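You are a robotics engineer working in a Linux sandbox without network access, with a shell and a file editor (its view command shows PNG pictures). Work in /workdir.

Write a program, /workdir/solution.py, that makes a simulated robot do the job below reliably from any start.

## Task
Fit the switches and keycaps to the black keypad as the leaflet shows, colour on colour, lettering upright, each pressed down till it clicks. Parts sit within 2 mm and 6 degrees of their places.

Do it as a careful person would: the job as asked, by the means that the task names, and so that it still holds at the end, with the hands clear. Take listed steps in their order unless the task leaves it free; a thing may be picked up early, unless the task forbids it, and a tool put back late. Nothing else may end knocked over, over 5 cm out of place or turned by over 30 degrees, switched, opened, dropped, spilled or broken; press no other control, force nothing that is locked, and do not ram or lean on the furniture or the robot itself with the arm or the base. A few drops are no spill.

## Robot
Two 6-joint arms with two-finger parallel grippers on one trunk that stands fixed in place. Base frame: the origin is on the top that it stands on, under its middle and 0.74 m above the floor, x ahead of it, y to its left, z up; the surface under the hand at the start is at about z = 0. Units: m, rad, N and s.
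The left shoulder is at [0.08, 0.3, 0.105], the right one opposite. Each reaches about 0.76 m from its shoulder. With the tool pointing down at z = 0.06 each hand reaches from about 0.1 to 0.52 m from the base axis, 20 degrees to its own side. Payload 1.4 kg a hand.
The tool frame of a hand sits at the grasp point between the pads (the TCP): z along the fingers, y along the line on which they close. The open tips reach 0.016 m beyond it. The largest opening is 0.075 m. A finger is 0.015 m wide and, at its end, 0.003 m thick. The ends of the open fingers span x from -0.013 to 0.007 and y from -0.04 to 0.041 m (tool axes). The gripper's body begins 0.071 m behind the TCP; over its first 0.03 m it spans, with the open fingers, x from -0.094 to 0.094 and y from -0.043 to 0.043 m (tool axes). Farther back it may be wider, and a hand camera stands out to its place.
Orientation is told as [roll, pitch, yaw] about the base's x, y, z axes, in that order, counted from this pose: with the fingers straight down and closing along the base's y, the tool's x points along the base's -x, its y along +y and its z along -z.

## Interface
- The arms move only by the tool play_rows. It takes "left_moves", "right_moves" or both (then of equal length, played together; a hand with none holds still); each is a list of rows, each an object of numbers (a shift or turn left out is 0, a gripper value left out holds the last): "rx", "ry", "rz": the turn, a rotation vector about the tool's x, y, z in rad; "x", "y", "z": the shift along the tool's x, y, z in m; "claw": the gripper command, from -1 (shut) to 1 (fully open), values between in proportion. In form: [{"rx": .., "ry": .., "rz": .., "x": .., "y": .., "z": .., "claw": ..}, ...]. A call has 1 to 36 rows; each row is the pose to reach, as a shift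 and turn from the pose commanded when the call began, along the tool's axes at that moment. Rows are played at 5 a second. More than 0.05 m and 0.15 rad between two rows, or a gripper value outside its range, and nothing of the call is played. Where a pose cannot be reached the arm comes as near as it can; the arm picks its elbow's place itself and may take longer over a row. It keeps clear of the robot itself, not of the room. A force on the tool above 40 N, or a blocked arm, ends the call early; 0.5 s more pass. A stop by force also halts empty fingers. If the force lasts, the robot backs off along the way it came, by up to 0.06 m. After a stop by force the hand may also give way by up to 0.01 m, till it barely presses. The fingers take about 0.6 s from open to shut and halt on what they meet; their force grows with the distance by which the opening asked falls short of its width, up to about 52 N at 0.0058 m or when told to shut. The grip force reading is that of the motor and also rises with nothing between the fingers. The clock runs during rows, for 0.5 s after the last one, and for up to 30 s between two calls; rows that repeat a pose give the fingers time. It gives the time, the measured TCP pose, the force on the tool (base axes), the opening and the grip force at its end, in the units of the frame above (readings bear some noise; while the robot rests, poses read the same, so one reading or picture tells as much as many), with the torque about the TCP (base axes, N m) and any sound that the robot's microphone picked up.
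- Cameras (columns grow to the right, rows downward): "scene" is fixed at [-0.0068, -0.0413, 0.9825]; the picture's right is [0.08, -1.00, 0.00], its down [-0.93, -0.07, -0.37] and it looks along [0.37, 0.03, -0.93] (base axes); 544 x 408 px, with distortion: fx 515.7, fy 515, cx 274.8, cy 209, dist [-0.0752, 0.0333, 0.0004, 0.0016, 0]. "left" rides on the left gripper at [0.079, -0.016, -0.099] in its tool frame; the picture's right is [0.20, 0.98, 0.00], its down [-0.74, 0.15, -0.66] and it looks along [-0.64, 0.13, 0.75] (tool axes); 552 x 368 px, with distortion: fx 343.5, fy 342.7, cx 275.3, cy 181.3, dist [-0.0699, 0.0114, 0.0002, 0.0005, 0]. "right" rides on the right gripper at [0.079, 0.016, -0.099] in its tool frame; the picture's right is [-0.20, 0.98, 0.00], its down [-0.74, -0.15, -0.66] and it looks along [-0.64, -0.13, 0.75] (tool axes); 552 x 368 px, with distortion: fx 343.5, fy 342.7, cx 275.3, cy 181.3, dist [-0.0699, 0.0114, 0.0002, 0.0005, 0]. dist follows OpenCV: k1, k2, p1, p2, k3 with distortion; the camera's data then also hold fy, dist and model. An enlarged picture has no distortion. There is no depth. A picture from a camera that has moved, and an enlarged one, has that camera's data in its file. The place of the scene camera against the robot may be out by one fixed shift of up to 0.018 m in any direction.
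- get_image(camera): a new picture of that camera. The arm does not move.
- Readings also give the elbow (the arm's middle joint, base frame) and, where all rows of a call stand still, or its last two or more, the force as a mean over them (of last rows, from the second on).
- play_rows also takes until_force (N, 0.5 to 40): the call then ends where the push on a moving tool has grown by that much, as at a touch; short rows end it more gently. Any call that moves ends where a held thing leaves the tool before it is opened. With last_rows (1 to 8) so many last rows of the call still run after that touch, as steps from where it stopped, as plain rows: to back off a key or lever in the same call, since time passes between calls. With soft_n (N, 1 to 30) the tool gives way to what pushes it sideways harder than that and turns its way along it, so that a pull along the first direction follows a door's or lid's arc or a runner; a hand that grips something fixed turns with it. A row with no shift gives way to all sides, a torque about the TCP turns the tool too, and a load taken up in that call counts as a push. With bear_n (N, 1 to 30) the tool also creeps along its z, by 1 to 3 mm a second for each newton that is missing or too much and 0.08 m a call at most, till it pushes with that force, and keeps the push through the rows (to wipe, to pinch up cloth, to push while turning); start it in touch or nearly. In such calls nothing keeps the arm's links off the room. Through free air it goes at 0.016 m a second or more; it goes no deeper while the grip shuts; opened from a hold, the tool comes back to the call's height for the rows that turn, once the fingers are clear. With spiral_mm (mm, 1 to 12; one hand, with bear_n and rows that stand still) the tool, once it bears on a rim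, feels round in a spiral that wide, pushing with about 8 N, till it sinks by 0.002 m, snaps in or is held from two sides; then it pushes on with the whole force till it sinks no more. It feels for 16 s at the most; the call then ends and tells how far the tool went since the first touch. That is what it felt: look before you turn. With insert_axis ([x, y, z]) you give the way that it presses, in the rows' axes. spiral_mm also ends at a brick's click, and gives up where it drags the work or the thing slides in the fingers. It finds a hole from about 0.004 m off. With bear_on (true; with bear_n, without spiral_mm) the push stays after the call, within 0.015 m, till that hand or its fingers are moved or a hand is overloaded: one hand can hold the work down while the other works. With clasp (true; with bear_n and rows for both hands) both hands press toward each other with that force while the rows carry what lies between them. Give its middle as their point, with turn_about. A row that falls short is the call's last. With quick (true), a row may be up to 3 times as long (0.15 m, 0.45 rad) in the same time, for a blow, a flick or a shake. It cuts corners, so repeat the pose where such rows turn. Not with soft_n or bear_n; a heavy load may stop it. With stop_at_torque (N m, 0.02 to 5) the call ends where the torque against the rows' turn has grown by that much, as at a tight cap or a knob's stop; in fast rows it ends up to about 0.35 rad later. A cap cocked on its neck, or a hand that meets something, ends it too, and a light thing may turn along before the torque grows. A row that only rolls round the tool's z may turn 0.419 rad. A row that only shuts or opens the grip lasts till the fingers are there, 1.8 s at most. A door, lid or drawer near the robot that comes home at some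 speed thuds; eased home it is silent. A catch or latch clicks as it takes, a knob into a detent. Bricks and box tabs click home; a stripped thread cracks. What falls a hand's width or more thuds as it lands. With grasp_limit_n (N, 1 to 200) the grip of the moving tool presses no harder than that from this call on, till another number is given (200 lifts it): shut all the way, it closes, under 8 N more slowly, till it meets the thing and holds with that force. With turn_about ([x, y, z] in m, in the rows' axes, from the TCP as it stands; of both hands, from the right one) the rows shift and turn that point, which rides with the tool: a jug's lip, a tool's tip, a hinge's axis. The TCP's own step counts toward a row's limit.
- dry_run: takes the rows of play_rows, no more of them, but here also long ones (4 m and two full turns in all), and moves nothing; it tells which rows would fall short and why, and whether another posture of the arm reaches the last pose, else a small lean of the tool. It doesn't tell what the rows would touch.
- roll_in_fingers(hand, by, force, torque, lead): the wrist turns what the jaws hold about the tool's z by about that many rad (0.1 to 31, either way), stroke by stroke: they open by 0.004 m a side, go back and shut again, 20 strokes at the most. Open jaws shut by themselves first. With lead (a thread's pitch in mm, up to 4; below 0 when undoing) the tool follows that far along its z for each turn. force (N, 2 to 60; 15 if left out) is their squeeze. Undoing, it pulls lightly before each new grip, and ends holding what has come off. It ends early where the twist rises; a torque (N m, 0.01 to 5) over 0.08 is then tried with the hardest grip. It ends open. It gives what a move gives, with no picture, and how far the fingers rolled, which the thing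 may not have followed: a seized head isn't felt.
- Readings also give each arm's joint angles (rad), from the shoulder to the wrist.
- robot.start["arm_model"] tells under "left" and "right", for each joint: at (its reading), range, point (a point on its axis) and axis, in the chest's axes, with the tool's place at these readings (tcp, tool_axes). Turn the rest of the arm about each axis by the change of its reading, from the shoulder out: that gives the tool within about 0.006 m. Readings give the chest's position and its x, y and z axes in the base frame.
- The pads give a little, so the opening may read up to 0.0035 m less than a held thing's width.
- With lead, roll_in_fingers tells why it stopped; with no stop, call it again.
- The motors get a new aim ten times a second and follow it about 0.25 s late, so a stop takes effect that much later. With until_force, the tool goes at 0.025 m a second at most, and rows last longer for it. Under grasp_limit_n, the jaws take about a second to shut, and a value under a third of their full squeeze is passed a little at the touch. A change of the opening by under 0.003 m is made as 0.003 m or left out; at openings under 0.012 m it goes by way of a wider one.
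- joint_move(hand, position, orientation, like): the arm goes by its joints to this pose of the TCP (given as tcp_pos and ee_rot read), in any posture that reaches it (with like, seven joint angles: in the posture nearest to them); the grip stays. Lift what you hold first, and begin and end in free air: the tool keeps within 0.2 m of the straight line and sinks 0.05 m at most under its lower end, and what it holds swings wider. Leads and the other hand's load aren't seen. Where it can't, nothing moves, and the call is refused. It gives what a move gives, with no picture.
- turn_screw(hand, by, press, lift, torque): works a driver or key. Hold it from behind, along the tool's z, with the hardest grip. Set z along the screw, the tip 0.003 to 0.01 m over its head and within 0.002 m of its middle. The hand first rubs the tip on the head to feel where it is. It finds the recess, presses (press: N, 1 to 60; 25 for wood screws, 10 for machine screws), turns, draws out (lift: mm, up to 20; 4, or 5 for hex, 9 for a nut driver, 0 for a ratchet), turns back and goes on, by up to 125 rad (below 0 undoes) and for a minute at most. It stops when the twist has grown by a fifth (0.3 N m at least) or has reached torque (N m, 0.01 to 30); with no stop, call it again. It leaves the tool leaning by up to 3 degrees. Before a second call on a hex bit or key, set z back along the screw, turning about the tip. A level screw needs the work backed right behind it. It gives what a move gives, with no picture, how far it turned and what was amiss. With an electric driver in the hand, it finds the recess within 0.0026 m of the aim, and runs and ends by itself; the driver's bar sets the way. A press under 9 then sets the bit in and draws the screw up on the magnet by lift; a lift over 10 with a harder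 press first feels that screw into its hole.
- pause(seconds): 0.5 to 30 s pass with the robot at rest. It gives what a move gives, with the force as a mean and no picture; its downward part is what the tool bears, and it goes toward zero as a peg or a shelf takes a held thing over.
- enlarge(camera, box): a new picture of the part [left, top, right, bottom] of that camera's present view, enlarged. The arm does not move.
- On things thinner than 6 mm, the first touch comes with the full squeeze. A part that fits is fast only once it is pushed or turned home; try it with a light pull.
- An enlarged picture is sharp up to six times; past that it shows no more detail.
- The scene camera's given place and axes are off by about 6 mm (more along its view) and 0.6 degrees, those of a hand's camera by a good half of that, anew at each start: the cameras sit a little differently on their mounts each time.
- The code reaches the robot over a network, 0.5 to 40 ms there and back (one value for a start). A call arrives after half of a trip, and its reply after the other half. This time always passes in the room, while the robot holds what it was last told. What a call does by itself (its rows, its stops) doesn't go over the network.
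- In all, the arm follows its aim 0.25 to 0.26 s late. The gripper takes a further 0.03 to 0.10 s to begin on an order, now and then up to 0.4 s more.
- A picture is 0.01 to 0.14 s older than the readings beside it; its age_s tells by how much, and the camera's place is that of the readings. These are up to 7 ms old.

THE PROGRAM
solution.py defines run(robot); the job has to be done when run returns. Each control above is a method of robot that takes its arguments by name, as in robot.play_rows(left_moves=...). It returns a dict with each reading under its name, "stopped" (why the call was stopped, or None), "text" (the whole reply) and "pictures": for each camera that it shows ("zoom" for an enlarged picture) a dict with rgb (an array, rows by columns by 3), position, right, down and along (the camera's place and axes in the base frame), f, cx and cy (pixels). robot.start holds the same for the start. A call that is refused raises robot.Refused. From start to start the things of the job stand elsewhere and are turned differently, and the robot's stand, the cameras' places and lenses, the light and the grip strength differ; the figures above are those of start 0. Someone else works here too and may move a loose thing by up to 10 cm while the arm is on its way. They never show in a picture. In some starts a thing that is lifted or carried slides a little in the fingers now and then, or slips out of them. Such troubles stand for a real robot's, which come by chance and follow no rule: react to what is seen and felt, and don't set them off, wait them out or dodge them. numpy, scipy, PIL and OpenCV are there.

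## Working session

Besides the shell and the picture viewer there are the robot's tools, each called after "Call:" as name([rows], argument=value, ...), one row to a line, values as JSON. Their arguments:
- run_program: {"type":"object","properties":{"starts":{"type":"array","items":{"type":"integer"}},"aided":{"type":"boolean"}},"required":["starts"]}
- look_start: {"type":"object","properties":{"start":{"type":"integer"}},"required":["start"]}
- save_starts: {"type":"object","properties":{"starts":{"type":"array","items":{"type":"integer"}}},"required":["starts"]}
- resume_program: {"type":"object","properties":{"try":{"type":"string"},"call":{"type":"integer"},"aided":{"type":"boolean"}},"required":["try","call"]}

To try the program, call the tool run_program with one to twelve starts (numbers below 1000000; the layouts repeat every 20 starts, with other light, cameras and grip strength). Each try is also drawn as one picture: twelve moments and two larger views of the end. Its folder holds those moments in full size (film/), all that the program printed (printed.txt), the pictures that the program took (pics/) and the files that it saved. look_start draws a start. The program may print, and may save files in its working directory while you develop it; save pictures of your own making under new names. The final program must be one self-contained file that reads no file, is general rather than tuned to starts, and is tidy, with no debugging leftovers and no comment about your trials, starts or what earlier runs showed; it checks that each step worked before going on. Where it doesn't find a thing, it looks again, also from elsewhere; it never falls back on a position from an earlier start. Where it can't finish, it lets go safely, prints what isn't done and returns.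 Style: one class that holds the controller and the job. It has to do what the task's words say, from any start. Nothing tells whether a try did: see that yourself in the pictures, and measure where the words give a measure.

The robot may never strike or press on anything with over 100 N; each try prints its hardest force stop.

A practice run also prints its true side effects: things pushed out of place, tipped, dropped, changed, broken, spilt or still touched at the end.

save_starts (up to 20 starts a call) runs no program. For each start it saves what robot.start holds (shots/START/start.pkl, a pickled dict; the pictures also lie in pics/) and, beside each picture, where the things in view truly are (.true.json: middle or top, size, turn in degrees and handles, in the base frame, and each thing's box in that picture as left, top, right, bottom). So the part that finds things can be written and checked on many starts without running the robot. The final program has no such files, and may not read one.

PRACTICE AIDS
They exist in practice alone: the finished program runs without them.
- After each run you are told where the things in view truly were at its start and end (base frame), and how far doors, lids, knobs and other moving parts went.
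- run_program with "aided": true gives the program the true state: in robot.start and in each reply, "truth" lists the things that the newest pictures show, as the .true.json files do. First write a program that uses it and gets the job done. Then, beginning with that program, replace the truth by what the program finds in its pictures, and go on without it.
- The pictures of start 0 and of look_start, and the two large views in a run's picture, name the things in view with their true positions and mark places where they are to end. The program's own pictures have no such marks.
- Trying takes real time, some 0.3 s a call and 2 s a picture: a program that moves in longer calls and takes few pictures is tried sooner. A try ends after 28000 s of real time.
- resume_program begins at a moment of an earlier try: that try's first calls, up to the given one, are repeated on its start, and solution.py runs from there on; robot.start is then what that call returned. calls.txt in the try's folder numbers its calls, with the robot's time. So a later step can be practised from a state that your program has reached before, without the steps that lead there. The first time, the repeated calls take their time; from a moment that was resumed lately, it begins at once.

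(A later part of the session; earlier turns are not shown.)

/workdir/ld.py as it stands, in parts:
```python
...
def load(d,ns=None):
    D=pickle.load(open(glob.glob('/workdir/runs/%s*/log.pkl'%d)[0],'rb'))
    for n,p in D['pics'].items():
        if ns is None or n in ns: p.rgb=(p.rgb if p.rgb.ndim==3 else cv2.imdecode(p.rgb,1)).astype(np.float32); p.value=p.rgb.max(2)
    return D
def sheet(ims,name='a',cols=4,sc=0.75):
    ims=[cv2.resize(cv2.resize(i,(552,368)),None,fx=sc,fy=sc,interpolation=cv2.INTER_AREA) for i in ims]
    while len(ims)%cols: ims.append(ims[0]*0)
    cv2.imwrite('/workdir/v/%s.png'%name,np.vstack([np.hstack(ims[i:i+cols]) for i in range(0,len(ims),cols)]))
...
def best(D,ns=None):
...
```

```bash
cd /workdir && sed -n 128,232p runs/030_start5/trace.txt | cut -c1-200
```

```text
  #277 play_rows None ['heard: snap']
   push [-0.1  0.3 -2.3 -0.5  1.  -0.1] [0.6, 0.3, 16.0] open 12.6
1306s #281 note yellow switch [ 346.  -104.    26.5    0.1  -91.2] gap 0.0  score 0.76 TRUE [0.345, -0.098, 0.029] yaw 90.0 tilt 0
1306s #282 measure_keypad [-1.   1.3 -0.7  0.1 -0.3 -0.1] score 0.99
1306s #282 check_seat yellow switch seated True clicked True height -0.16
1306s #282 -- advance green switch
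1306s #282 choose_grip right at [-0.3  0.   0.1] lean 65 side 0.0 hand tilt 37 yaw -14
1315s #286 note green switch [356.5  20.8  14.9 102.  166.2] gap -0.1  score 0.79 TRUE [0.349, 0.028, 0.013] yaw 168.0 tilt 102
1315s #286 choose_grip right at [-0.3  0.   0.1] lean 65 side 0.0 hand tilt 37 yaw -14
1319s #287 align 0 tries, left [-1.  -0.2 -0.6 -0.1  0.1  0.1]
1324s #290 measure_held at [ 0.3  0.  -0.3] lean 66 side -0.1 open 14.7 score 0.69 fits 2 TRUE [0.349, 0.027, 0.034] yaw 165.0 tilt 102
1324s #290 -- advance green switch
1334s #294 measure_held at [ 0.2  0.  -0.2] lean 65 side 0.1 open 14.7 score 0.78 fits 2 TRUE [0.255, -0.084, 0.039] yaw 121.0 tilt 30
1337s #295 align 0 tries, left [ 0.6  0.9  0.3  0.1 -0.1 -0.1]
1346s #300 note green switch [255.2 -88.   14.8  29.6 -60.8] gap -0.2  score 0.77 TRUE [0.256, -0.083, 0.016] yaw 121.0 tilt 30
1346s #300 -- advance green switch
1346s #300 choose_grip right at [0.  0.  2.3] lean -0 side 0.0 hand tilt 30 yaw 120
1353s #304 note green switch [256.2 -87.6  14.8  30.4 -60. ] gap -0.4  score 0.75 TRUE [0.256, -0.083, 0.016] yaw 121.0 tilt 30
1353s #304 choose_grip right at [0.  0.  2.3] lean 0 side 0.0 hand tilt 30 yaw 119
1366s #308 align 3 tries, left [ 0.1  0.7  0.3 -0.  -0.1  0.1]
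1371s #311 measure_held at [-2.2 -0.   2.3] lean 2 side -0.0 open 12.9 score 0.73 fits 2 TRUE [0.253, -0.084, 0.042] yaw 121.0 tilt 33
1371s #311 -- advance green switch
1376s #313 measure_held at [-2.2 -0.   2.3] lean 2 side -0.0 open 12.9 score 0.42 fits 18 TRUE [0.343, -0.12, 0.053] yaw 91.0 tilt 1
trouble: it could not be lined up with its socket
1376s #313 -- advance green switch
1388s #319 measure_held at [-1.8  0.1  1.8] lean 2 side -0.3 open 12.9 score 0.58 fits 18 TRUE [0.253, -0.078, 0.041] yaw -28.0 tilt 30
1394s #320 align 0 tries, left [ 0.5  0.3  0.3  0.1 -0.1 -0.2]
1403s #325 note green switch [257.5 -85.8  14.8  30.3 150.5] gap -0.9  score 0.74 TRUE [0.254, -0.081, 0.016] yaw -29.0 tilt 30
1403s #325 -- advance green switch
1403s #325 choose_grip right at [0.  0.  2.3] lean 0 side 0.0 hand tilt 30 yaw -30
1407s #329 note green switch [257.8 -87.   14.8  30.6 149. ] gap -0.7  score 0.77 TRUE [0.254, -0.081, 0.016] yaw -29.0 tilt 30
1407s #329 choose_grip right at [-0.  -0.   2.3] lean -0 side 0.0 hand tilt 31 yaw -30
1418s #332 align 2 tries, left [-0.2  0.7  0.8 -0.1 -0.  -0.1]
1422s #335 measure_held at [-1.3  0.1  1.5] lean -0 side 0.5 open 12.9 score 0.66 fits 2 TRUE [0.254, -0.082, 0.041] yaw -29.0 tilt 30
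1422s #335 -- advance green switch
1430s #337 measure_held at [-1.3  0.1  1.5] lean -0 side 0.5 open 12.9 score 0.48 fits 18 TRUE [0.344, -0.12, 0.052] yaw 90.0 tilt 1
trouble: it could not be lined up with its socket
1430s #337 -- advance green switch
1443s #343 measure_held at [-1.3  0.   1.6] lean -0 side 0.5 open 12.9 score 0.63 fits 18 TRUE [0.254, -0.079, 0.041] yaw -29.0 tilt 30
1449s #344 align 0 tries, left [ 0.2 -0.1  0.4 -0.2  0.1 -0. ]
1458s #349 note green switch [257.5 -85.1  14.8  30.5 149.7] gap -0.8  score 0.77 TRUE [0.254, -0.08, 0.016] yaw -28.0 tilt 30
1458s #349 -- advance green switch
1458s #349 choose_grip right at [ 0.1 -0.   3.8] lean -15 side 0.0 hand tilt -15 yaw 150
1470s #354 note green switch [257.5 -86.8  14.8  30.8 151.1] gap 0.4  score 0.78 TRUE [0.254, -0.08, 0.016] yaw -28.0 tilt 30
1470s #354 choose_grip right at [0.1 0.  3.8] lean -15 side 0.0 hand tilt -16 yaw 150
1474s #355 align 0 tries, left [ 0.2 -0.4  0.8  0.3 -0.4 -0.2]
1478s #358 measure_held at [-0.5  0.1  3. ] lean -15 side -0.5 open 12.6 score 0.70 fits 2 TRUE [0.254, -0.081, 0.042] yaw -28.0 tilt 30
1478s #358 -- advance green switch
1483s #360 measure_held at [-0.6  0.   3.1] lean -15 side 0.2 open 12.6 score 0.71 fits 2 TRUE [0.343, -0.12, 0.052] yaw -90.0 tilt 1
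1483s #361 measure_keypad [-0.2  0.3 -0.3 -0.   0.1  0. ] score 0.99
1487s #363 measure_held at [-0.6 -0.   3.1] lean -15 side 0.8 open 12.6 score 0.68 fits 2 TRUE [0.345, -0.119, 0.039] yaw -90.0 tilt 1
1487s #364 measure_keypad [-0.3  0.8 -0.3 -0.   0.1 -0.1] score 0.98
1494s #366 align 2 tries, left [-1.4 -0.9  0.7 -0.3  1.3 -0.1]
1494s #367 measure_held at [-0.7 -0.   3.2] lean -15 side 0.8 open 12.6 score 0.67 fits 2 TRUE [0.346, -0.119, 0.038] yaw -89.0 tilt 1
1494s #368 measure_keypad [ 0.2  2.   0.1  0.2 -0.   0.1] score 0.98
1501s #370 align 2 tries, left [0.1 1.3 0.5 0.1 1.  0.2]
1501s #371 measure_held at [-0.6 -0.   3. ] lean -15 side 0.8 open 12.6 score 0.67 fits 2 TRUE [0.345, -0.12, 0.037] yaw -89.0 tilt 1
1501s #372 measure_keypad [ 0.3  1.9 -0.3  0.2 -0.   0.2] score 0.98
1508s #374 align 2 tries, left [-0.2  0.2  0.6  0.4  0.1 -0. ]
1508s #375 measure_held at [-0.6 -0.   3.1] lean -15 side 0.9 open 12.6 score 0.66 fits 2 TRUE [0.345, -0.118, 0.037] yaw -89.0 tilt 0
1508s #376 measure_keypad [ 0.   2.  -0.2  0.2  0.   0.1] score 0.97
1515s #378 align 2 tries, left [-0.3  0.4  0.3  0.2  0.2  0. ]
1515s #379 measure_held at [-0.8 -0.1  3.3] lean -15 side 0.8 open 12.6 score 0.67 fits 2 TRUE [0.345, -0.118, 0.037] yaw -89.0 tilt 0
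1515s #380 measure_keypad [ 0.3  1.9 -0.1  0.3  0.   0.1] score 0.97
1523s #382 align 2 tries, left [-0.4  0.3 -1.1 -0.1  0.6  0.1]
1523s #383 measure_held at [-0.8 -0.1  3.3] lean -14 side 1.0 open 12.6 score 0.65 fits 2 TRUE [0.345, -0.118, 0.039] yaw -89.0 tilt 1
1523s #384 measure_keypad [ 0.3  1.6 -0.1  0.2 -0.   0.1] score 0.97
1526s #385 align 1 tries, left [-0.1  0.3  0.3 -0.4  0.5  0.3]
1526s #386 measure_held at [-0.6 -0.   3.2] lean -15 side 0.8 open 12.6 score 0.59 fits 18 TRUE [0.345, -0.119, 0.038] yaw -89.0 tilt 1
1526s #387 measure_keypad [ 0.2  1.7 -0.   0.2 -0.   0.1] score 0.98
1533s #388 align 1 tries, left [-0.3 -0.3  0.4  0.1  0.5  0.3]
1533s #389 measure_held at [-0.6 -0.   3.1] lean -15 side 0.9 open 12.6 score 0.62 fits 18 TRUE [0.345, -0.118, 0.038] yaw -89.0 tilt 1
1533s #390 measure_keypad [0.3 1.9 0.2 0.2 0.  0.1] score 0.98
1533s #390 line_up calls 31
   push [ 0.   0.1  4.  -0.5  0.7  0. ] [-1.2, 0.1, 3.0] open 12.6
   push [-0.6  0.5  3.1 -0.4  0.8  0.1] [-0.4, 0.1, 9.9] open 12.6
1541s #393 measure_held at [-0.3  0.1  2.2] lean -13 side 1.0 open 12.6 score 0.63 fits 18 TRUE [0.344, -0.119, 0.033] yaw -89.0 tilt 0
1541s #394 measure_keypad [-0.5  1.8 -1.   0.1  0.1  0.4] score 0.97
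1541s #394 has_entered False [-0.7 -1.3  5.4]
trouble: it caught on the rim of its socket
1541s #394 -- advance green switch
1552s #400 measure_held at [-0.7 -0.   3.3] lean -14 side 0.9 open 12.6 score 0.54 fits 18 TRUE [0.338, -0.122, 0.04] yaw -88.0 tilt 4
  #423 play_rows stopped in row 8 (right hand): the held thing left the tool; the commanded pose is now the measured one ['stopped in row 8 (right hand): the held thing left the tool; the commanded po
trouble: the right arm was stopped: stopped in row 8 (right hand): the held thing left the tool; the commanded pose is now the measured one
1599s #423 -- advance green switch
1608s #433 note yellow cap [ 413.7 -159.9    7.5    2.8   35.6] gap -5.1  score 0.65 TRUE [0.443, -0.306, 0.012] yaw -73.0 tilt 0
1608s #434 note yellow cap [ 444.2 -317.6    7.     0.2  -74.6] gap -2.1 F score 1.00 TRUE [0.443, -0.306, 0.012] yaw -73.0 tilt 0
1608s #437 note green switch [ 360.  -164.9   33.4    5.4 -142. ] gap 0.0  score 0.56 TRUE [0.356, -0.157, 0.036] yaw -141.0 tilt 5
1608s #439 note orange switch [ 293.6 -169.4   20.6  170.    18. ] gap -0.9  score 0.00 TRUE [0.319, -0.022, 0.013] yaw -172.0 tilt 102
1608s #439 choose_grip right at [-0.   0.   2.3] lean 5 side -0.0 hand tilt 0 yaw 38
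1757s #446 note orange switch [ 325.4  -26.5   15.   101.8 -173.1] gap -1.1  score 0.29 TRUE [0.319, -0.022, 0.013] yaw -172.0 tilt 102
1757s #447 note green switch [ 357.  -163.6   34.3    5.2 -141.9] gap 0.0  score 0.77 TRUE [0.356, -0.157, 0.036] yaw -141.0 tilt 5
1757s #447 choose_grip right at [-0.   0.   2.3] lean 5 side -0.0 hand tilt -0 yaw 38
1831s #449 align 1 tries, left [-0.4  0.  -0.4 -0.   0.3 -0. ]
1835s #452 measure_held at [-0.7 -0.1  2.7] lean 5 side 1.6 open 12.6 score 0.68 fits 2 TRUE [0.36, -0.153, 0.054] yaw -140.0 tilt 7
1835s #452 -- advance green switch
1840s #454 measure_held at [-0.6 -0.1  2.9] lean 8 side 1.5 open 12.6 score 0.71 fits 2 TRUE [0.345, -0.115, 0.045] yaw -90.0 tilt 4
trouble: the keypad was not found
1902s #486 -- advance green switch
1909s #491 measure_held at [-1.  -0.1  5.2] lean 21 side 1.3 open 12.6 score 0.74 fits 2 TRUE [0.343, -0.127, 0.05] yaw 90.0 tilt 16
trouble: the keypad was not found
1970s #523 -- advance green switch
1978s #528 measure_held at [-1.2 -0.1  5.9] lean 25 side 0.8 open 12.6 score 0.75 fits 2 TRUE [0.343, -0.129, 0.044] yaw 90.0 tilt 7
trouble: the keypad was not found
2040s #560 -- advance green switch
```

```bash
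cd /workdir && export OMP_NUM_THREADS=1 && cat ld.py && cat > t8.py <<'E'
import pickle, numpy as np, cv2, sys
import solution as S
def pics(run, ns):
    D = pickle.load(open('runs/%s/log.pkl' % run, 'rb'))
    return D, [cv2.imdecode(D['pics'][n].rgb, 1)[..., ::-1] for n in ns]
D, a = pics('030_start5', [390, 393, 394, 400, 401])
for n in range(390, 403):
    e = D['log'][n-1]; r = e['reply']
    print(n, e['name'], r.get('right_tcp_pos'), r.get('right_ft_force'), r.get('right_opening'), r.get('heard'), [(t['name'][:9], t['centre'], t['tilt']) for t in r.get('truth', []) if 'case' in t['name'] or 'green key s' in t['name']])
D, b = pics('030_start3', [553, 556, 557, 563])
for n in range(553, 566):
    e = D['log'][n-1]; r = e['reply']
    print(n, e['name'], r.get('left_tcp_pos'), r.get('left_ft_force'), r.get('left_opening'), r.get('heard'), [(t['name'][:9], t['centre'], t['tilt']) for t in r.get('truth', []) if 'case' in t['name'] or 'yellow keyc' in t['name']])
im = a + b
im = [cv2.resize(np.ascontiguousarray(i), (552, 368)) for i in im]
cv2.imwrite('v/a.png', np.vstack([np.hstack(im[k:k+3]) for k in (0, 3, 6)]))
E
python t8.py
```

```text
import os; os.environ['OMP_NUM_THREADS']='1'; os.environ['OPENBLAS_NUM_THREADS']='1'
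exec(open('/workdir/core.py').read()+open('/workdir/tail.py').read())
import glob,sys,json
def load(d,ns=None):
    D=pickle.load(open(glob.glob('/workdir/runs/%s*/log.pkl'%d)[0],'rb'))
    for n,p in D['pics'].items():
        if ns is None or n in ns: p.rgb=(p.rgb if p.rgb.ndim==3 else cv2.imdecode(p.rgb,1)).astype(np.float32); p.value=p.rgb.max(2)
    return D
def sheet(ims,name='a',cols=4,sc=0.75):
    ims=[cv2.resize(cv2.resize(i,(552,368)),None,fx=sc,fy=sc,interpolation=cv2.INTER_AREA) for i in ims]
    while len(ims)%cols: ims.append(ims[0]*0)
    cv2.imwrite('/workdir/v/%s.png'%name,np.vstack([np.hstack(ims[i:i+cols]) for i in range(0,len(ims),cols)]))
def label(im,t): cv2.putText(im,t,(4,20),0,0.7,(0,255,255),2); return im
def best(D,ns=None):
    out=[]
    for n,p in D['pics'].items():
        if ns is not None and n not in ns: continue
        fs=[f for f in D['fits'] if f[0]==n]
        if fs:
            f=max(fs,key=lambda f:f[5].score*(0.5 if len(f[1])==5 else 1)); out.append(label(overlay(p,f[1],f[5].pose,f[4].get('hiding')),'%d %.2f'%(n,f[5].score)))
        else: out.append(label(p.rgb[...,::-1].astype(np.uint8).copy(),str(n)))
    return out
390 enlarge None None None None [('green key', [0.345, -0.118, 0.038], 1), ('keypad ca', [0.345, -0.13, 0.022], 0)]
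391 play_rows [0.3409, -0.1242, 0.0486] [-1.2, 0.1, 3.0] 0.0126 None [('green key', [0.344, -0.119, 0.033], 0), ('keypad ca', [0.345, -0.13, 0.022], 0)]
392 play_rows [0.3403, -0.1238, 0.0477] [-0.4, 0.1, 9.9] 0.0126 None [('green key', [0.344, -0.119, 0.033], 0), ('keypad ca', [0.345, -0.13, 0.022], 0)]
393 enlarge None None None None [('green key', [0.344, -0.119, 0.033], 0), ('keypad ca', [0.345, -0.13, 0.022], 0)]
394 enlarge None None None None [('green key', [0.345, -0.118, 0.029], 0), ('keypad ca', [0.345, -0.13, 0.022], 0)]
395 play_rows [0.3412, -0.123, 0.0436] [0.5, -0.6, 7.5] 0.0126 None [('green key', [0.345, -0.118, 0.029], 0), ('keypad ca', [0.345, -0.13, 0.022], 0)]
396 play_rows [0.3368, -0.1259, 0.0572] [-0.8, -0.3, -6.5] 0.0126 None [('green key', [0.339, -0.122, 0.04], 2), ('keypad ca', [0.339, -0.134, 0.033], 2)]
397 joint_move [0.3363, -0.1257, 0.0565] [-0.5, -0.4, -3.8] 0.0126 None [('green key', [0.339, -0.122, 0.041], 2), ('keypad ca', [0.339, -0.134, 0.033], 2)]
398 joint_move [0.336, -0.1254, 0.0563] [0.6, 0.6, -3.9] 0.0126 None [('green key', [0.339, -0.122, 0.04], 2), ('keypad ca', [0.339, -0.134, 0.033], 2)]
399 play_rows [0.3352, -0.1252, 0.0562] [-2.1, -2.4, -4.7] 0.0126 None [('green key', [0.338, -0.122, 0.04], 4), ('keypad ca', [0.338, -0.134, 0.033], 3)]
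400 enlarge None None None None [('green key', [0.338, -0.122, 0.04], 4), ('keypad ca', [0.338, -0.134, 0.033], 3)]
401 enlarge None None None None [('green key', [0.338, -0.122, 0.04], 4), ('keypad ca', [0.338, -0.134, 0.033], 3)]
402 play_rows [0.3328, -0.1293, 0.0715] [-1.1, -0.9, -5.2] 0.0126 None [('green key', [0.335, -0.125, 0.055], 5), ('keypad ca', [0.335, -0.137, 0.048], 5)]
553 enlarge None None None None [('yellow ke', [0.295, -0.098, 0.046], 2), ('keypad ca', [0.295, -0.13, 0.022], 0)]
554 play_rows [0.299, -0.0919, 0.0561] [-1.5, 2.2, 2.5] 0.0173 None [('yellow ke', [0.294, -0.096, 0.043], 1), ('keypad ca', [0.295, -0.13, 0.022], 0)]
555 play_rows [0.2975, -0.0923, 0.0552] [-0.1, -1.0, 9.7] 0.0173 None [('yellow ke', [0.294, -0.096, 0.042], 1), ('keypad ca', [0.295, -0.13, 0.022], 0)]
556 enlarge None None None None [('yellow ke', [0.294, -0.096, 0.042], 1), ('keypad ca', [0.295, -0.13, 0.022], 0)]
557 enlarge None None None None [('yellow ke', [0.295, -0.098, 0.039], 1), ('keypad ca', [0.295, -0.13, 0.022], 0)]
558 joint_move [0.2985, -0.0942, 0.0519] [-1.7, 1.1, 7.2] 0.0173 None [('yellow ke', [0.295, -0.098, 0.039], 2), ('keypad ca', [0.295, -0.13, 0.022], 0)]
559 play_rows [0.2984, -0.0943, 0.0519] [-0.8, 0.9, 7.1] 0.0173 None [('yellow ke', [0.295, -0.098, 0.039], 1), ('keypad ca', [0.295, -0.13, 0.022], 0)]
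560 play_rows [0.2984, -0.0913, 0.0626] [-1.3, 1.9, -4.6] 0.0173 None [('yellow ke', [0.294, -0.094, 0.048], 6), ('keypad ca', [0.292, -0.125, 0.028], 6)]
561 joint_move [0.2976, -0.0915, 0.0622] [0.0, -1.3, -2.5] 0.0173 None [('yellow ke', [0.294, -0.094, 0.048], 6), ('keypad ca', [0.292, -0.125, 0.028], 6)]
562 play_rows [0.2999, -0.0868, 0.0688] [-2.5, 5.0, -5.1] 0.0173 None [('yellow ke', [0.295, -0.09, 0.054], 9), ('keypad ca', [0.295, -0.119, 0.032], 9)]
563 enlarge None None None None [('yellow ke', [0.295, -0.09, 0.054], 9), ('keypad ca', [0.295, -0.119, 0.032], 9)]
564 enlarge None None None None [('yellow ke', [0.295, -0.09, 0.054], 9), ('keypad ca', [0.295, -0.119, 0.032], 9)]
565 play_rows [0.2992, -0.0841, 0.0804] [-2.2, 2.8, -5.2] 0.0173 None [('yellow ke', [0.294, -0.087, 0.065], 14), ('keypad ca', [0.293, -0.114, 0.04], 15)]
```

View /workdir/v/a.png

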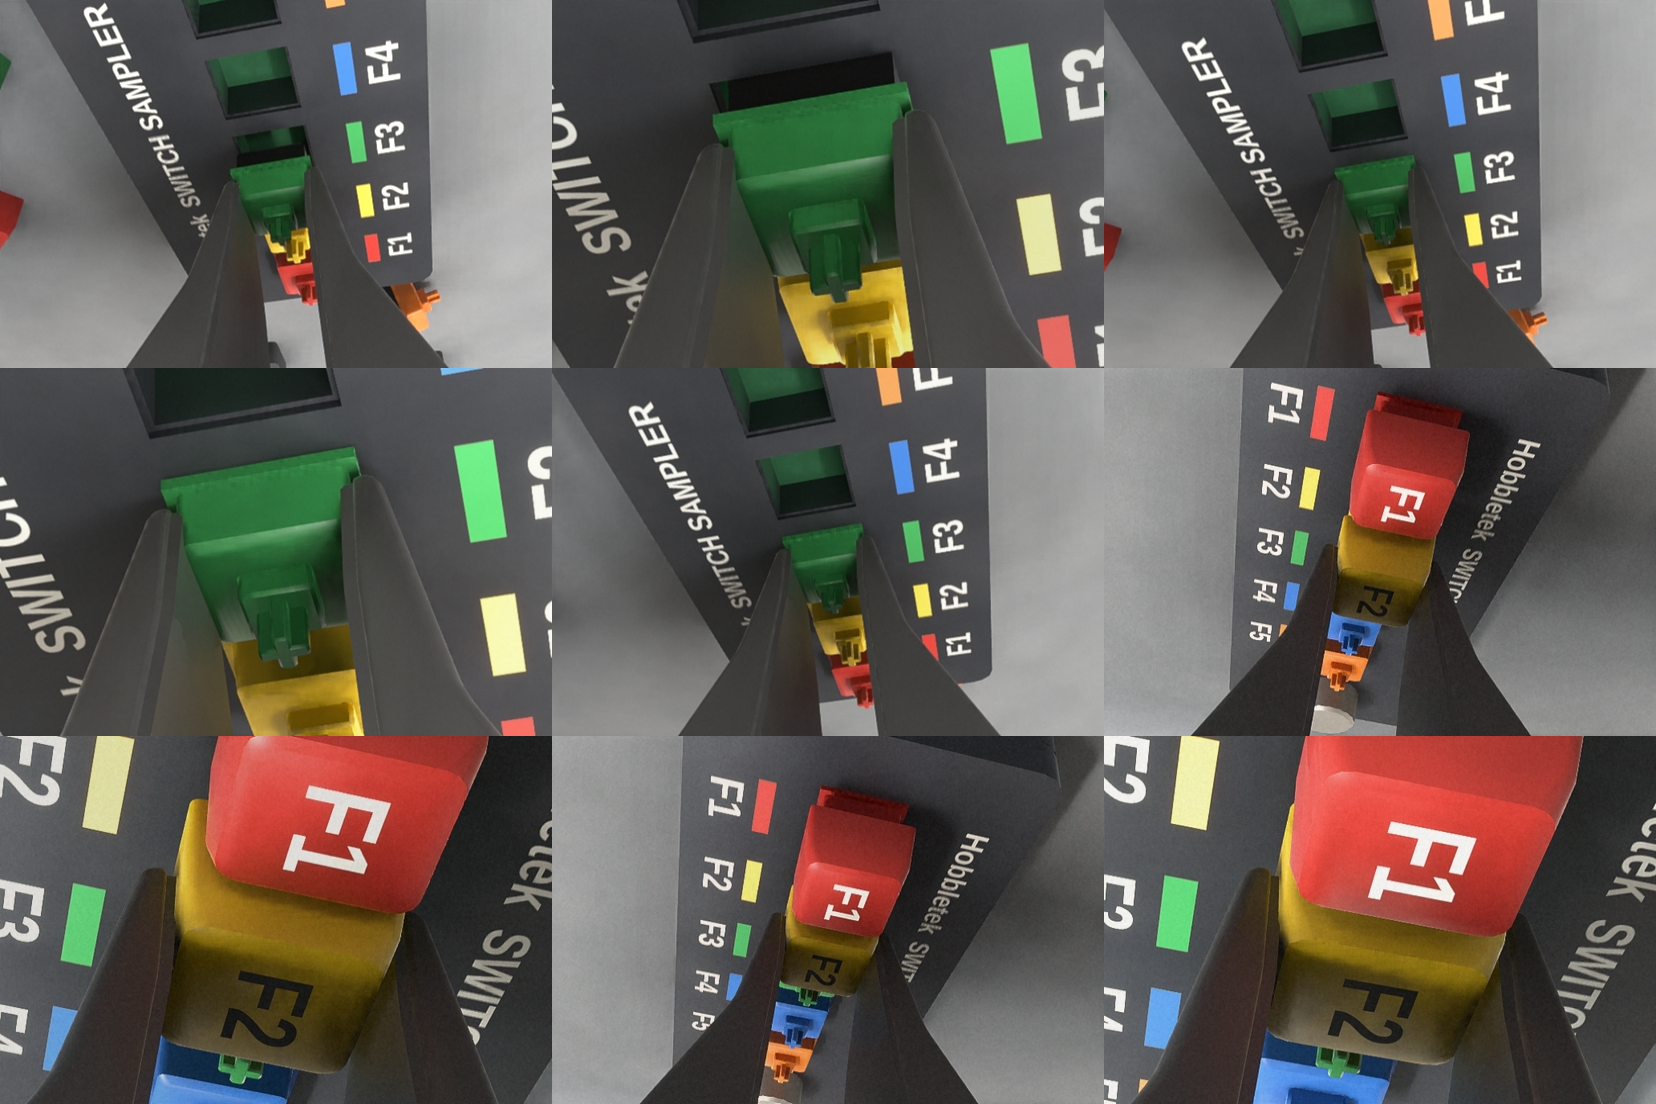

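```bash
cd /workdir && sed -n '48,60p;120,160p;350,372p;412,465p' runs/030_start16/trace.txt | cut -c1-170
```

```text
   push [-1.9  0.2 -2.6 -1.1  1.2  0.2] [-1.1, -0.1, 15.3] open 12.9
 419s #152 note red switch [291.7 -31.4  27.    0.3 -90.7] gap 0.0  score 0.69 TRUE [0.295, -0.028, 0.029] yaw 91.0 tilt 0
 419s #153 measure_keypad [-0.4  1.  -0.6 -0.  -0.2 -0. ] score 0.94
 419s #153 check_seat red switch seated True clicked True height -0.10
 419s #153 -- advance yellow switch
 419s #153 choose_grip left at [-0.3  0.   0.1] lean 60 side -0.0 hand tilt 42 yaw -34
trouble: the left arm finds no free way
 427s #155 -- advance yellow switch
 429s #157 choose_grip left at [-0.3  0.   0.1] lean 60 side -0.0 hand tilt 42 yaw -34
trouble: the left arm finds no free way
 430s #158 -- advance yellow switch
 432s #160 choose_grip left at [-0.3  0.   0.1] lean 60 side -0.0 hand tilt 42 yaw -34
trouble: the left arm finds no free way
1157s #292 measure_keypad [-0.4 -0.2 -0.   0.1 -0.2  0.1] score 0.97
1160s #294 measure_held at [2.5 0.1 0.9] lean 0 side 1.0 open 12.9 score 0.66 fits 2 TRUE [0.294, -0.048, 0.038] yaw -90.0 tilt 1
1160s #295 measure_keypad [-0.6  0.6  0.4  0.1 -0.2 -0.1] score 0.99
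1168s #297 align 2 tries, left [ 0.5  0.8 -0.6 -0.2  0.4 -0.3]
1168s #298 measure_held at [2.5 0.2 0.8] lean 0 side 0.8 open 12.9 score 0.68 fits 2 TRUE [0.295, -0.048, 0.039] yaw -89.0 tilt 1
1168s #299 measure_keypad [-1.   1.4 -0.   0.1 -0.2  0. ] score 0.99
1175s #301 align 2 tries, left [ 0.1  0.2  0.4 -0.7 -0.1 -0. ]
1175s #302 measure_held at [2.5 0.2 0.9] lean 0 side 0.9 open 12.9 score 0.66 fits 2 TRUE [0.295, -0.046, 0.039] yaw -90.0 tilt 2
1175s #303 measure_keypad [ 0.   1.  -0.   0.2 -0.2  0.2] score 0.98
1182s #305 align 2 tries, left [ 0.3  0.4  0.2 -0.7  0.3 -0. ]
1182s #306 measure_held at [2.5 0.2 0.8] lean 0 side 0.8 open 12.9 score 0.66 fits 2 TRUE [0.296, -0.046, 0.038] yaw -90.0 tilt 1
1182s #307 measure_keypad [-0.2  0.9  0.1  0.1 -0.2  0.2] score 0.98
1182s #307 line_up calls 17
   push [-0.3 -0.5  5.7 -0.5  0.6  0.1] [-0.7, -0.2, 3.7] open 12.9
   push [-1.2  0.2  5.  -0.5  0.7  0.2] [0.1, 0.6, 10.0] open 12.9
1188s #310 measure_held at [2.5 0.2 1. ] lean 0 side 0.4 open 12.9 score 0.67 fits 2 TRUE [0.295, -0.046, 0.034] yaw -90.0 tilt 1
1188s #311 measure_keypad [-1.5  2.1 -1.   0.1 -0.1  0.4] score 0.98
1188s #311 has_entered False [0.4 1.2 6. ]
trouble: it caught on the rim of its socket
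1188s #311 -- advance yellow switch
1197s #317 measure_held at [2.4 0.2 1. ] lean 0 side 0.4 open 12.9 score 0.69 fits 2 TRUE [0.296, -0.048, 0.053] yaw -90.0 tilt 0
1197s #318 measure_keypad [-0.8  1.  -0.3  0.2 -0.2  0.1] score 0.98
1200s #320 measure_held at [2.4 0.2 1. ] lean 0 side 0.3 open 12.9 score 0.67 fits 2 TRUE [0.294, -0.043, 0.038] yaw -90.0 tilt 1
1200s #321 measure_keypad [ 1.3 -0.2 -0.4  0.1 -0.2 -0.1] score 0.97
1203s #323 measure_held at [2.5 0.2 0.8] lean 1 side 0.4 open 12.9 score 0.70 fits 2 TRUE [0.296, -0.048, 0.038] yaw -90.0 tilt 1
1203s #324 measure_keypad [-0.2  1.3 -0.4  0.2 -0.1 -0.1] score 0.99
1210s #326 align 2 tries, left [-1.   0.8  0.4 -0.3  0.3  0.2]
1210s #327 measure_held at [2.5 0.2 0.9] lean 0 side 0.6 open 12.9 score 0.68 fits 2 TRUE [0.297, -0.046, 0.038] yaw -90.0 tilt 1
1210s #328 measure_keypad [-0.5  1.  -0.3  0.1 -0.2  0.2] score 0.99
1218s #330 align 2 tries, left [ 0.   0.8  0.3 -0.4 -0.1 -0.3]
1218s #331 measure_held at [2.6 0.2 0.7] lean 1 side 0.5 open 12.9 score 0.66 fits 2 TRUE [0.295, -0.047, 0.038] yaw -89.0 tilt 1
1218s #332 measure_keypad [-0.4  0.9 -0.2  0.1 -0.2  0.2] score 0.99
1218s #332 line_up calls 16
   push [-0.9 -1.4  1.9 -1.1  0.9 -0.1] [-0.9, -1.5, 2.6] open 12.9
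   push [-1.8 -0.6  0.9 -1.1  0.9  0.1] [-0.6, -1.1, 8.1] open 12.9
1224s #335 measure_held at [2.4 0.1 1.2] lean 0 side 0.6 open 12.9 score 0.66 fits 2 TRUE [0.295, -0.048, 0.03] yaw -90.0 tilt 0
1224s #336 measure_keypad [-1.7  2.2 -0.8  0.1 -0.1  0.4] score 0.98
1224s #336 has_entered True [-0.2 -0.4  1.4]
  #337 play_rows None ['heard: snap']
   push [-2.  -0.  -0.5 -1.1  0.9  0.1] [0.4, -0.6, 14.0] open 12.9
1231s #341 note yellow switch [290.5 -50.3  27.    0.5 -90.6] gap 0.0  score 0.70 TRUE [0.295, -0.048, 0.029] yaw -90.0 tilt 0
1780s #605 measure_keypad [ 0.7  0.2 -0.3  0.1 -0.2 -0.2] score 0.99
1785s #607 measure_held at [ 3.3 -0.1  1.8] lean -0 side 0.1 open 17.4 score 0.81 fits 2 TRUE [0.298, -0.068, 0.049] yaw -90.0 tilt 2
1785s #608 measure_keypad [-0.5  0.9 -0.4  0.1  0.  -0.1] score 0.99
1789s #609 align 1 tries, left [-0.1  0.4  0.4 -0.1 -0.2  0.1]
1789s #610 measure_held at [ 3.3 -0.1  1.8] lean -0 side 0.0 open 17.4 score 0.80 fits 2 TRUE [0.296, -0.067, 0.049] yaw -90.0 tilt 2
1789s #611 measure_keypad [-0.4  1.  -0.5  0.  -0.1  0.3] score 0.99
1789s #611 line_up calls 8
   push [-0.7 -1.8  4.9 -0.9  0.9 -0.2] [-2.1, -0.3, 1.6] open 17.4
   push [-1.9 -1.1  1.9 -1.1  1.4  0.1] [0.7, -0.9, 7.9] open 17.4
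1795s #614 measure_held at [ 3.4 -0.   1.6] lean -0 side -0.0 open 17.4 score 0.73 fits 18 TRUE [0.295, -0.068, 0.042] yaw -90.0 tilt 0
1795s #615 measure_keypad [-1.1  1.9 -0.6  0.1 -0.   0.4] score 0.97
1795s #615 has_entered False [-0.4  0.2  2.4]
trouble: it caught on the rim of its socket
1795s #615 -- advance green cap
1805s #621 measure_held at [ 3.4 -0.   1.5] lean 0 side 0.0 open 17.4 score 0.77 fits 18 TRUE [0.293, -0.069, 0.056] yaw -90.0 tilt 1
1816s #625 follow_keypad [290.86 -78.43  27.55   0.   -91.07]
trouble: the keypad was not where it had been
1816s #625 -- advance green cap
1825s #630 measure_held at [ 3.3 -0.1  1.8] lean -0 side 0.1 open 17.4 score 0.77 fits 18 TRUE [0.295, -0.063, 0.062] yaw -90.0 tilt 0
1825s #631 measure_keypad [-1.7 -1.3 -0.2  0.1 -0.2  0.3] score 0.99
1829s #633 measure_held at [ 3.3 -0.   1.8] lean -0 side -0.0 open 17.4 score 0.77 fits 18 TRUE [0.292, -0.062, 0.052] yaw -89.0 tilt 2
1829s #634 measure_keypad [-0.6 -1.9 -0.4  0.1 -0.2  0.1] score 0.99
1838s #636 align 2 tries, left [-0.2  0.6 -0.2  0.4  0.5 -0.1]
1900s #676 has_entered True [-0.3  0.1  0.6]
  #677 play_rows None ['heard: snap']
   push [-2.   0.  -1.4 -1.3  1.5  0.2] [-1.8, -0.9, 11.0] open 17.1
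1909s #681 note blue cap [289.4 -87.2  34.2   0.3 -90.8] gap 0.0 F score 0.90 TRUE [0.293, -0.084, 0.039] yaw -90.0 tilt 0
1909s #682 measure_keypad [-1.3 -0.6 -0.6  0.1 -0.   0.3] score 0.98
1909s #682 check_seat blue cap seated True clicked True height 0.15
1909s #682 -- advance orange cap
1909s #682 choose_grip right at [-1.6  0.   5.8] lean 15 side -0.0 hand tilt -15 yaw 38
trouble: it is no longer where it was
1916s #686 -- advance orange cap
1927s #693 note orange cap [ 303.9 -321.2    7.5    0.5   40.7] gap -0.9 F score 0.99 TRUE [0.312, -0.315, 0.012] yaw 42.0 tilt 0
1927s #693 choose_grip right at [-2.1  0.   5.6] lean 20 side -0.0 hand tilt -20 yaw 41
1935s #697 note orange cap [ 301.9 -320.1    7.4    0.4   40.6] gap 0.5 F score 0.97 TRUE [0.312, -0.315, 0.012] yaw 42.0 tilt 0
1935s #697 choose_grip right at [-2.1  0.   5.6] lean 20 side 0.0 hand tilt -20 yaw 41
1942s #699 align 1 tries, left [ 0.7 -0.1  0.5  0.  -0.1  0.2]
1947s #702 measure_held at [-0.2 -0.4  2.9] lean 20 side 7.1 open 17.6 score 0.95 fits 2 TRUE [0.311, -0.315, 0.038] yaw 42.0 tilt 7
1947s #702 -- advance orange cap
1956s #705 measure_held at [-0.2 -0.4  2.8] lean 20 side 6.7 open 17.6 score 0.83 fits 2 TRUE [0.293, -0.103, 0.06] yaw -89.0 tilt 0
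1956s #706 measure_keypad [-0.9 -1.6 -0.2 -0.1 -0.   0.3] score 0.96
1958s #708 measure_held at [-0.2 -0.3  2.7] lean 20 side 6.7 open 17.6 score 0.82 fits 2 TRUE [0.294, -0.103, 0.053] yaw -89.0 tilt 2
1958s #709 measure_keypad [-1.5 -1.5 -0.6 -0.1 -0.   0.2] score 0.97
1962s #710 align 1 tries, left [ 0.4  0.3  0.2  0.3 -0.3  0. ]
1962s #711 measure_held at [-0.  -0.4  2.6] lean 19 side 6.8 open 17.6 score 0.86 fits 4 TRUE [0.293, -0.104, 0.049] yaw -89.0 tilt 1
1962s #712 measure_keypad [-0.9 -0.5  0.6  0.  -0.1  0.3] score 0.97
1970s #714 align 2 tries, left [ 0.5  0.9  1.4 -0.2 -0.4  0. ]
1970s #715 measure_held at [-0.  -0.3  2.6] lean 20 side 6.7 open 17.6 score 0.85 fits 4 TRUE [0.293, -0.104, 0.047] yaw -89.0 tilt 1
1970s #716 measure_keypad [-0.9 -0.1  0.6  0.  -0.1  0.3] score 0.97
1974s #717 align 1 tries, left [-0.2 -0.2 -0.3 -0.6  0.1 -0.1]
1974s #718 measure_held at [ 1.2 -0.3  1.8] lean 17 side 7.2 open 17.6 score 0.78 fits 18 TRUE [0.294, -0.103, 0.048] yaw -89.0 tilt 2
1974s #719 measure_keypad [-0.8 -0.6  0.6  0.1 -0.1  0.3] score 0.98
1982s #721 align 2 tries, left [ 0.2  0.2  0.6 -0.3 -0.2 -0. ]
1982s #722 measure_held at [-0.  -0.3  2.6] lean 20 side 6.5 open 17.6 score 0.85 fits 4 TRUE [0.293, -0.103, 0.048] yaw -89.0 tilt 2
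1982s #723 measure_keypad [-0.2 -0.7  0.5 -0.  -0.1  0.1] score 0.98
1990s #725 align 2 tries, left [-0.5  0.3 -0.5  0.4 -0.2 -0. ]
1990s #726 measure_held at [ 0.1 -0.3  2.5] lean 19 side 6.4 open 17.6 score 0.84 fits 4 TRUE [0.294, -0.103, 0.048] yaw -89.0 tilt 1
1990s #727 measure_keypad [-0.2 -1.   0.6  0.  -0.1  0.2] score 0.96
1990s #727 line_up calls 23
   push [-0.5 -0.7  1.6 -0.8  1.2  0.2] [1.3, 0.3, 0.9] open 17.6
   push [-0.6 -2.2  0.3 -1.1  1.5 -0.3] [0.5, 1.1, 6.5] open 17.6
1996s #730 measure_held at [ 0.4 -0.3  2.3] lean 19 side 6.5 open 17.6 score 0.88 fits 4 TRUE [0.293, -0.104, 0.04] yaw -89.0 tilt 1
1996s #731 measure_keypad [-0.4 -2.6 -0.7 -0.1 -0.  -0.1] score 0.95
1996s #731 has_entered True [-0.2  0.2  1.5]
  #732 play_rows None ['heard: snap']
   push [-1.9 -3.2 -2.  -1.4  1.9 -0.4] [1.4, 1.4, 9.3] open 17.6
2003s #736 note orange cap [ 289.2 -105.2   38.     5.4  -90.6] gap 0.0 F score 0.73 TRUE [0.294, -0.104, 0.039] yaw -89.0 tilt 0
2003s #737 measure_keypad [-1.4 -0.5 -0.2  0.  -0.   0.3] score 0.96
2003s #737 check_seat orange cap seated False clicked True height inf
2003s #737 -- advance orange cap
2015s #741 note orange cap [ 289.4 -107.1   34.3    0.4  -90.6] gap 0.0 F score 0.80 TRUE [0.294, -0.104, 0.039] yaw -89.0 tilt 0
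2015s #742 measure_keypad [-0.9 -0.5 -0.4  0.1  0.   0.1] score 0.98
2015s #742 check_seat orange cap seated True clicked True height 0.19
2015s #742 push_home True
2015s #742 -- park
all switches and caps are home
```

```bash
cd /workdir && sed -n '186,196p' runs/030_start3/trace.txt | cut -c1-170; echo; sed -n '358,368p' runs/030_start6/trace.txt | cut -c1-170; echo; sed -n '208,220p' runs/030_start4/trace.txt | cut -c1-170;  echo; sed -n '66,96p' runs/030_start14/trace.txt | cut -c1-170
```

```text
1051s #361 choose_grip right at [ 0.3 -0.  -1.9] lean -75 side 0.0 hand tilt -27 yaw 121
1056s #367 note blue switch [ 244.1 -235.4   15.8  102.5  121.5] gap 0.1  score 0.93 TRUE [0.244, -0.229, 0.013] yaw 122.0 tilt 102
1056s #367 choose_grip right at [ 0.3 -0.  -1.9] lean -75 side -0.0 hand tilt -27 yaw 122
1085s #368 align 0 tries, left [-0.1 -0.6  0.1 -0.2  0.3 -0. ]
1089s #371 measure_held at [ 1.2 -0.  -2.1] lean -75 side -0.5 open 14.6 score 0.89 fits 2 TRUE [0.244, -0.23, 0.038] yaw 124.0 tilt 102
1089s #371 -- advance blue switch
trouble: the right arm finds no free way
1089s #371 -- advance blue switch
1102s #378 measure_held at [ 1.2 -0.  -2.1] lean -75 side -0.4 open 14.6 score 0.90 fits 2 TRUE [0.224, -0.179, 0.04] yaw -89.0 tilt 30
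1106s #379 align 0 tries, left [-1.3  0.6 -0.5  0.4  0.2 -0. ]
1115s #384 note blue switch [ 226.  -184.7   15.7   29.9   90. ] gap -0.3  score 0.66 TRUE [0.225, -0.18, 0.016] yaw -89.0 tilt 30

1850s #602 choose_grip right at [ 0. -0.  4.] lean -0 side -0.0 hand tilt -1 yaw 7
1857s #606 note blue cap [ 186.4 -179.6    8.8    0.4    6.9] gap -0.1 F score 0.97 TRUE [0.193, -0.181, 0.012] yaw 6.0 tilt 0
1857s #606 choose_grip right at [0. 0. 4.] lean 0 side 0.0 hand tilt -0 yaw 7
1868s #609 align 2 tries, left [ 0.2  0.4  0.6  0.1 -0.1 -0.1]
1872s #612 measure_held at [-0.6  0.3  1.4] lean -0 side -5.3 open 17.7 score 0.94 fits 2 TRUE [0.193, -0.182, 0.039] yaw 6.0 tilt 6
1872s #612 -- advance blue cap
trouble: the right arm finds no free way
1872s #612 -- advance blue cap
1892s #620 measure_held at [-0.6  0.3  1.4] lean 0 side -5.2 open 17.3 score 0.92 fits 2 TRUE [0.223, -0.088, 0.038] yaw 150.0 tilt 24
1895s #621 align 0 tries, left [ 1.  -0.2  0.1 -0.2 -0.1  0.1]
1904s #626 note blue cap [220.2 -87.5   8.8   0.4 149.8] gap -0.3 F score 0.94 TRUE [0.229, -0.089, 0.012] yaw 149.0 tilt 0

1030s #379 note orange switch [259.8 -78.4  15.4 102.4  30.6] gap -0.8  score 0.87 TRUE [0.257, -0.069, 0.013] yaw 33.0 tilt 102
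1030s #379 choose_grip left at [ 0.3  0.  -1.9] lean -75 side -0.0 hand tilt -27 yaw 31
1037s #381 align 1 tries, left [ 0.1  0.6  0.5  0.3 -0.  -0. ]
1042s #384 measure_held at [ 0.5  0.  -3.9] lean -76 side -0.4 open 14.5 score 0.89 fits 2 TRUE [0.257, -0.068, 0.037] yaw 34.0 tilt 103
1042s #384 -- advance orange switch
1051s #388 measure_held at [ 0.9 -0.1 -4.5] lean -76 side 0.1 open 14.5 score 0.78 fits 2 TRUE [0.255, -0.07, 0.037] yaw 92.0 tilt 30
trouble: it cannot be put down as planned
1051s #388 -- advance orange switch
1062s #397 measure_held at [ 0.6 -0.  -4. ] lean -76 side -0.0 open 14.5 score 0.78 fits 2 TRUE [0.254, -0.071, 0.04] yaw 61.0 tilt 30
1069s #398 align 0 tries, left [-0.7  0.1  0.7 -0.2  0.1  0. ]
1078s #403 note orange switch [ 257.8  -81.3   15.3   29.7 -121. ] gap -1.4  score 0.46 TRUE [0.254, -0.071, 0.016] yaw 61.0 tilt 30
1078s #403 -- advance orange switch
1078s #403 choose_grip right at [ 0.  -0.   2.3] lean 0 side -0.0 hand tilt 30 yaw 59

   push [ 0.3  2.1 -0.6  1.2  0.5  0.1] [-0.5, 2.0, 7.5] open 14.4
 847s #192 measure_held at [1.5 0.2 0. ] lean -3 side -0.7 open 14.4 score 0.66 fits 2 TRUE [0.295, -0.028, 0.03] yaw 90.0 tilt 1
 847s #193 measure_keypad [ 0.3  0.7 -1.5 -0.1  0.1  0.3] score 1.00
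 847s #193 has_entered True [-0.1  0.3  1.1]
   push [ 0.1  1.9 -1.4  1.2  0.6  0.1] [-1.7, 3.2, 11.4] open 14.4
 848s #195 measure_held at [1.5 0.1 0. ] lean -3 side -0.7 open 14.4 score 0.67 fits 2 TRUE [0.295, -0.028, 0.03] yaw 90.0 tilt 1
 848s #196 measure_keypad [-0.1  0.5 -2.3 -0.2  0.2  0.3] score 1.00
 848s #196 has_entered True [-0.1  0.3  1. ]
   push [-0.1  1.3 -2.3  1.2  0.6 -0. ] [-1.2, 0.4, 15.6] open 14.4
 850s #198 measure_held at [ 1.5  0.1 -0. ] lean -3 side -0.5 open 14.4 score 0.67 fits 2 TRUE [0.295, -0.028, 0.03] yaw 90.0 tilt 1
 850s #199 measure_keypad [-0.4  0.1 -2.9 -0.2  0.2  0.3] score 1.00
 850s #199 has_entered True [-0.1  0.3  1. ]
 856s #203 note red switch [ 284.   -22.1   27.3    0.4 -178.6] gap 0.0  score 0.76 TRUE [0.295, -0.028, 0.03] yaw 90.0 tilt 0
 856s #204 measure_keypad [ 0.2  0.1 -0.5 -0.1 -0.   0.1] score 1.00
 856s #204 check_seat red switch seated False clicked False height 0.96
 856s #204 -- advance red switch
 870s #208 note red switch [ 284.5  -22.5   27.5    0.1 -178.9] gap 0.0  score 0.79 TRUE [0.295, -0.028, 0.03] yaw 90.0 tilt 0
 870s #209 measure_keypad [ 0.5 -0.2 -0.2 -0.1 -0.1 -0.2] score 0.99
 870s #209 check_seat red switch seated False clicked False height 1.29
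 875s #211 align 0 tries, left [-0.5 -0.1 -0.9 -0.3  0.2 -0.1]
   push [-0.5 -0.8  3.2 -0.6  0.4 -0. ] [-0.9, -1.4, 0.4] open 0.0
   push [-1.  -1.5  0.5 -0.8  0.8 -0. ] [1.2, -0.6, 6.6] open 0.0
   push [-0.9 -1.8 -0.4 -0.8  0.9 -0.1] [-1.1, -0.6, 10.8] open 0.0
  #215 play_rows None ['heard: snap']
   push [-0.9 -1.4 -1.6 -0.8  1.  -0.1] [-0.3, 0.4, 16.6] open 0.0
 887s #218 note red switch [283.5 -22.   25.9   0.3 -89. ] gap 0.0  score 0.77 TRUE [0.295, -0.028, 0.029] yaw 90.0 tilt 0
 887s #219 measure_keypad [-0.7  0.4 -0.5 -0.   0.  -0.2] score 0.99
 887s #219 check_seat red switch seated True clicked True height -0.23
 887s #219 push_home True
 887s #219 -- advance yellow switch
 887s #219 choose_grip left at [-0.3 -0.   0.1] lean 65 side -0.0 hand tilt 37 yaw 29
```

```bash
cd /workdir && export OMP_NUM_THREADS=1 && cat > t8.py <<'E'
import pickle, numpy as np, cv2, sys
import solution as S
run, a, b, name = sys.argv[1], int(sys.argv[2]), int(sys.argv[3]), sys.argv[4]
D = pickle.load(open('runs/%s/log.pkl' % run, 'rb'))
for n in range(a, b):
    e = D['log'][n-1]; r = e['reply']; side = sys.argv[5]
    print(n, e['name'], r.get('time_s'), r.get(side + '_tcp_pos'), r.get(side + '_ft_force'), r.get(side + '_opening'), r.get('heard'), [(t['centre'], t['tilt']) for t in r.get('truth', []) if 'case' in t['name'] or name in t['name']])
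E
python t8.py 030_start16 611 624 'green keyc' right; python t8.py 030_start16 611 624 'green keyc' left | cut -c1-80 | head -4
cat > t9.py <<'E'
exec(open('ld.py').read())
import __main__, solution
D = load('030_start5', [311, 313, 335, 337, 360, 386])
sheet(best(D, [311, 313, 335, 337, 360, 386]), cols=3, sc=1)
E
python t9.py
```

```text
611 enlarge None None None None None [([0.296, -0.067, 0.049], 2), ([0.295, -0.08, 0.022], 0)]
612 play_rows 1793.2 [0.2938, -0.0544, 0.0573] [-2.1, -0.3, 1.6] 0.0174 None [([0.295, -0.068, 0.044], 1), ([0.295, -0.08, 0.022], 0)]
613 play_rows 1794.6 [0.2926, -0.0536, 0.0543] [0.7, -0.9, 7.9] 0.0174 None [([0.295, -0.068, 0.042], 0), ([0.295, -0.08, 0.022], 0)]
614 enlarge None None None None None [([0.295, -0.068, 0.042], 0), ([0.295, -0.08, 0.022], 0)]
615 enlarge None None None None None [([0.295, -0.068, 0.04], 0), ([0.295, -0.08, 0.022], 0)]
616 play_rows 1797.5 [0.2925, -0.0535, 0.0531] [-0.1, -0.6, 7.5] 0.0174 None [([0.295, -0.068, 0.04], 0), ([0.295, -0.08, 0.022], 0)]
617 play_rows 1800.8 [0.2914, -0.0566, 0.0698] [-0.9, -0.6, -4.9] 0.0174 None [([0.293, -0.07, 0.055], 1), ([0.294, -0.079, 0.032], 9)]
618 joint_move 1801.5 [0.2916, -0.0557, 0.0692] [0.1, 0.7, -2.7] 0.0174 None [([0.293, -0.07, 0.055], 1), ([0.294, -0.079, 0.031], 8)]
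619 joint_move 1802.3 [0.2917, -0.0555, 0.0691] [-0.7, 0.5, -2.5] 0.0174 None [([0.293, -0.069, 0.055], 1), ([0.294, -0.079, 0.031], 8)]
620 play_rows 1804.6 [0.292, -0.0566, 0.0705] [-1.7, -2.1, -5.0] 0.0174 None [([0.293, -0.069, 0.056], 1), ([0.294, -0.079, 0.031], 8)]
621 enlarge None None None None None [([0.293, -0.069, 0.056], 1), ([0.294, -0.079, 0.031], 8)]
622 enlarge None None None None None [([0.293, -0.069, 0.056], 1), ([0.294, -0.079, 0.03], 8)]
623 play_rows 1810.1 [0.293, -0.0574, 0.0966] [-0.4, -1.3, -0.7] 0.0174 None [([0.294, -0.069, 0.082], 1), ([0.293, -0.076, 0.022], 0)]
611 enlarge None None None None None [([0.296, -0.067, 0.049], 2), ([0.295, -0.0
612 play_rows 1793.2 [0.2583, 0.346, 0.1571] [0.2, -1.1, -0.4] 0.0263 None [([0.
613 play_rows 1794.6 [0.2582, 0.346, 0.1571] [-0.5, -0.5, 1.0] 0.0263 None [([0.
614 enlarge None None None None None [([0.295, -0.068, 0.042], 0), ([0.295, -0.0
```

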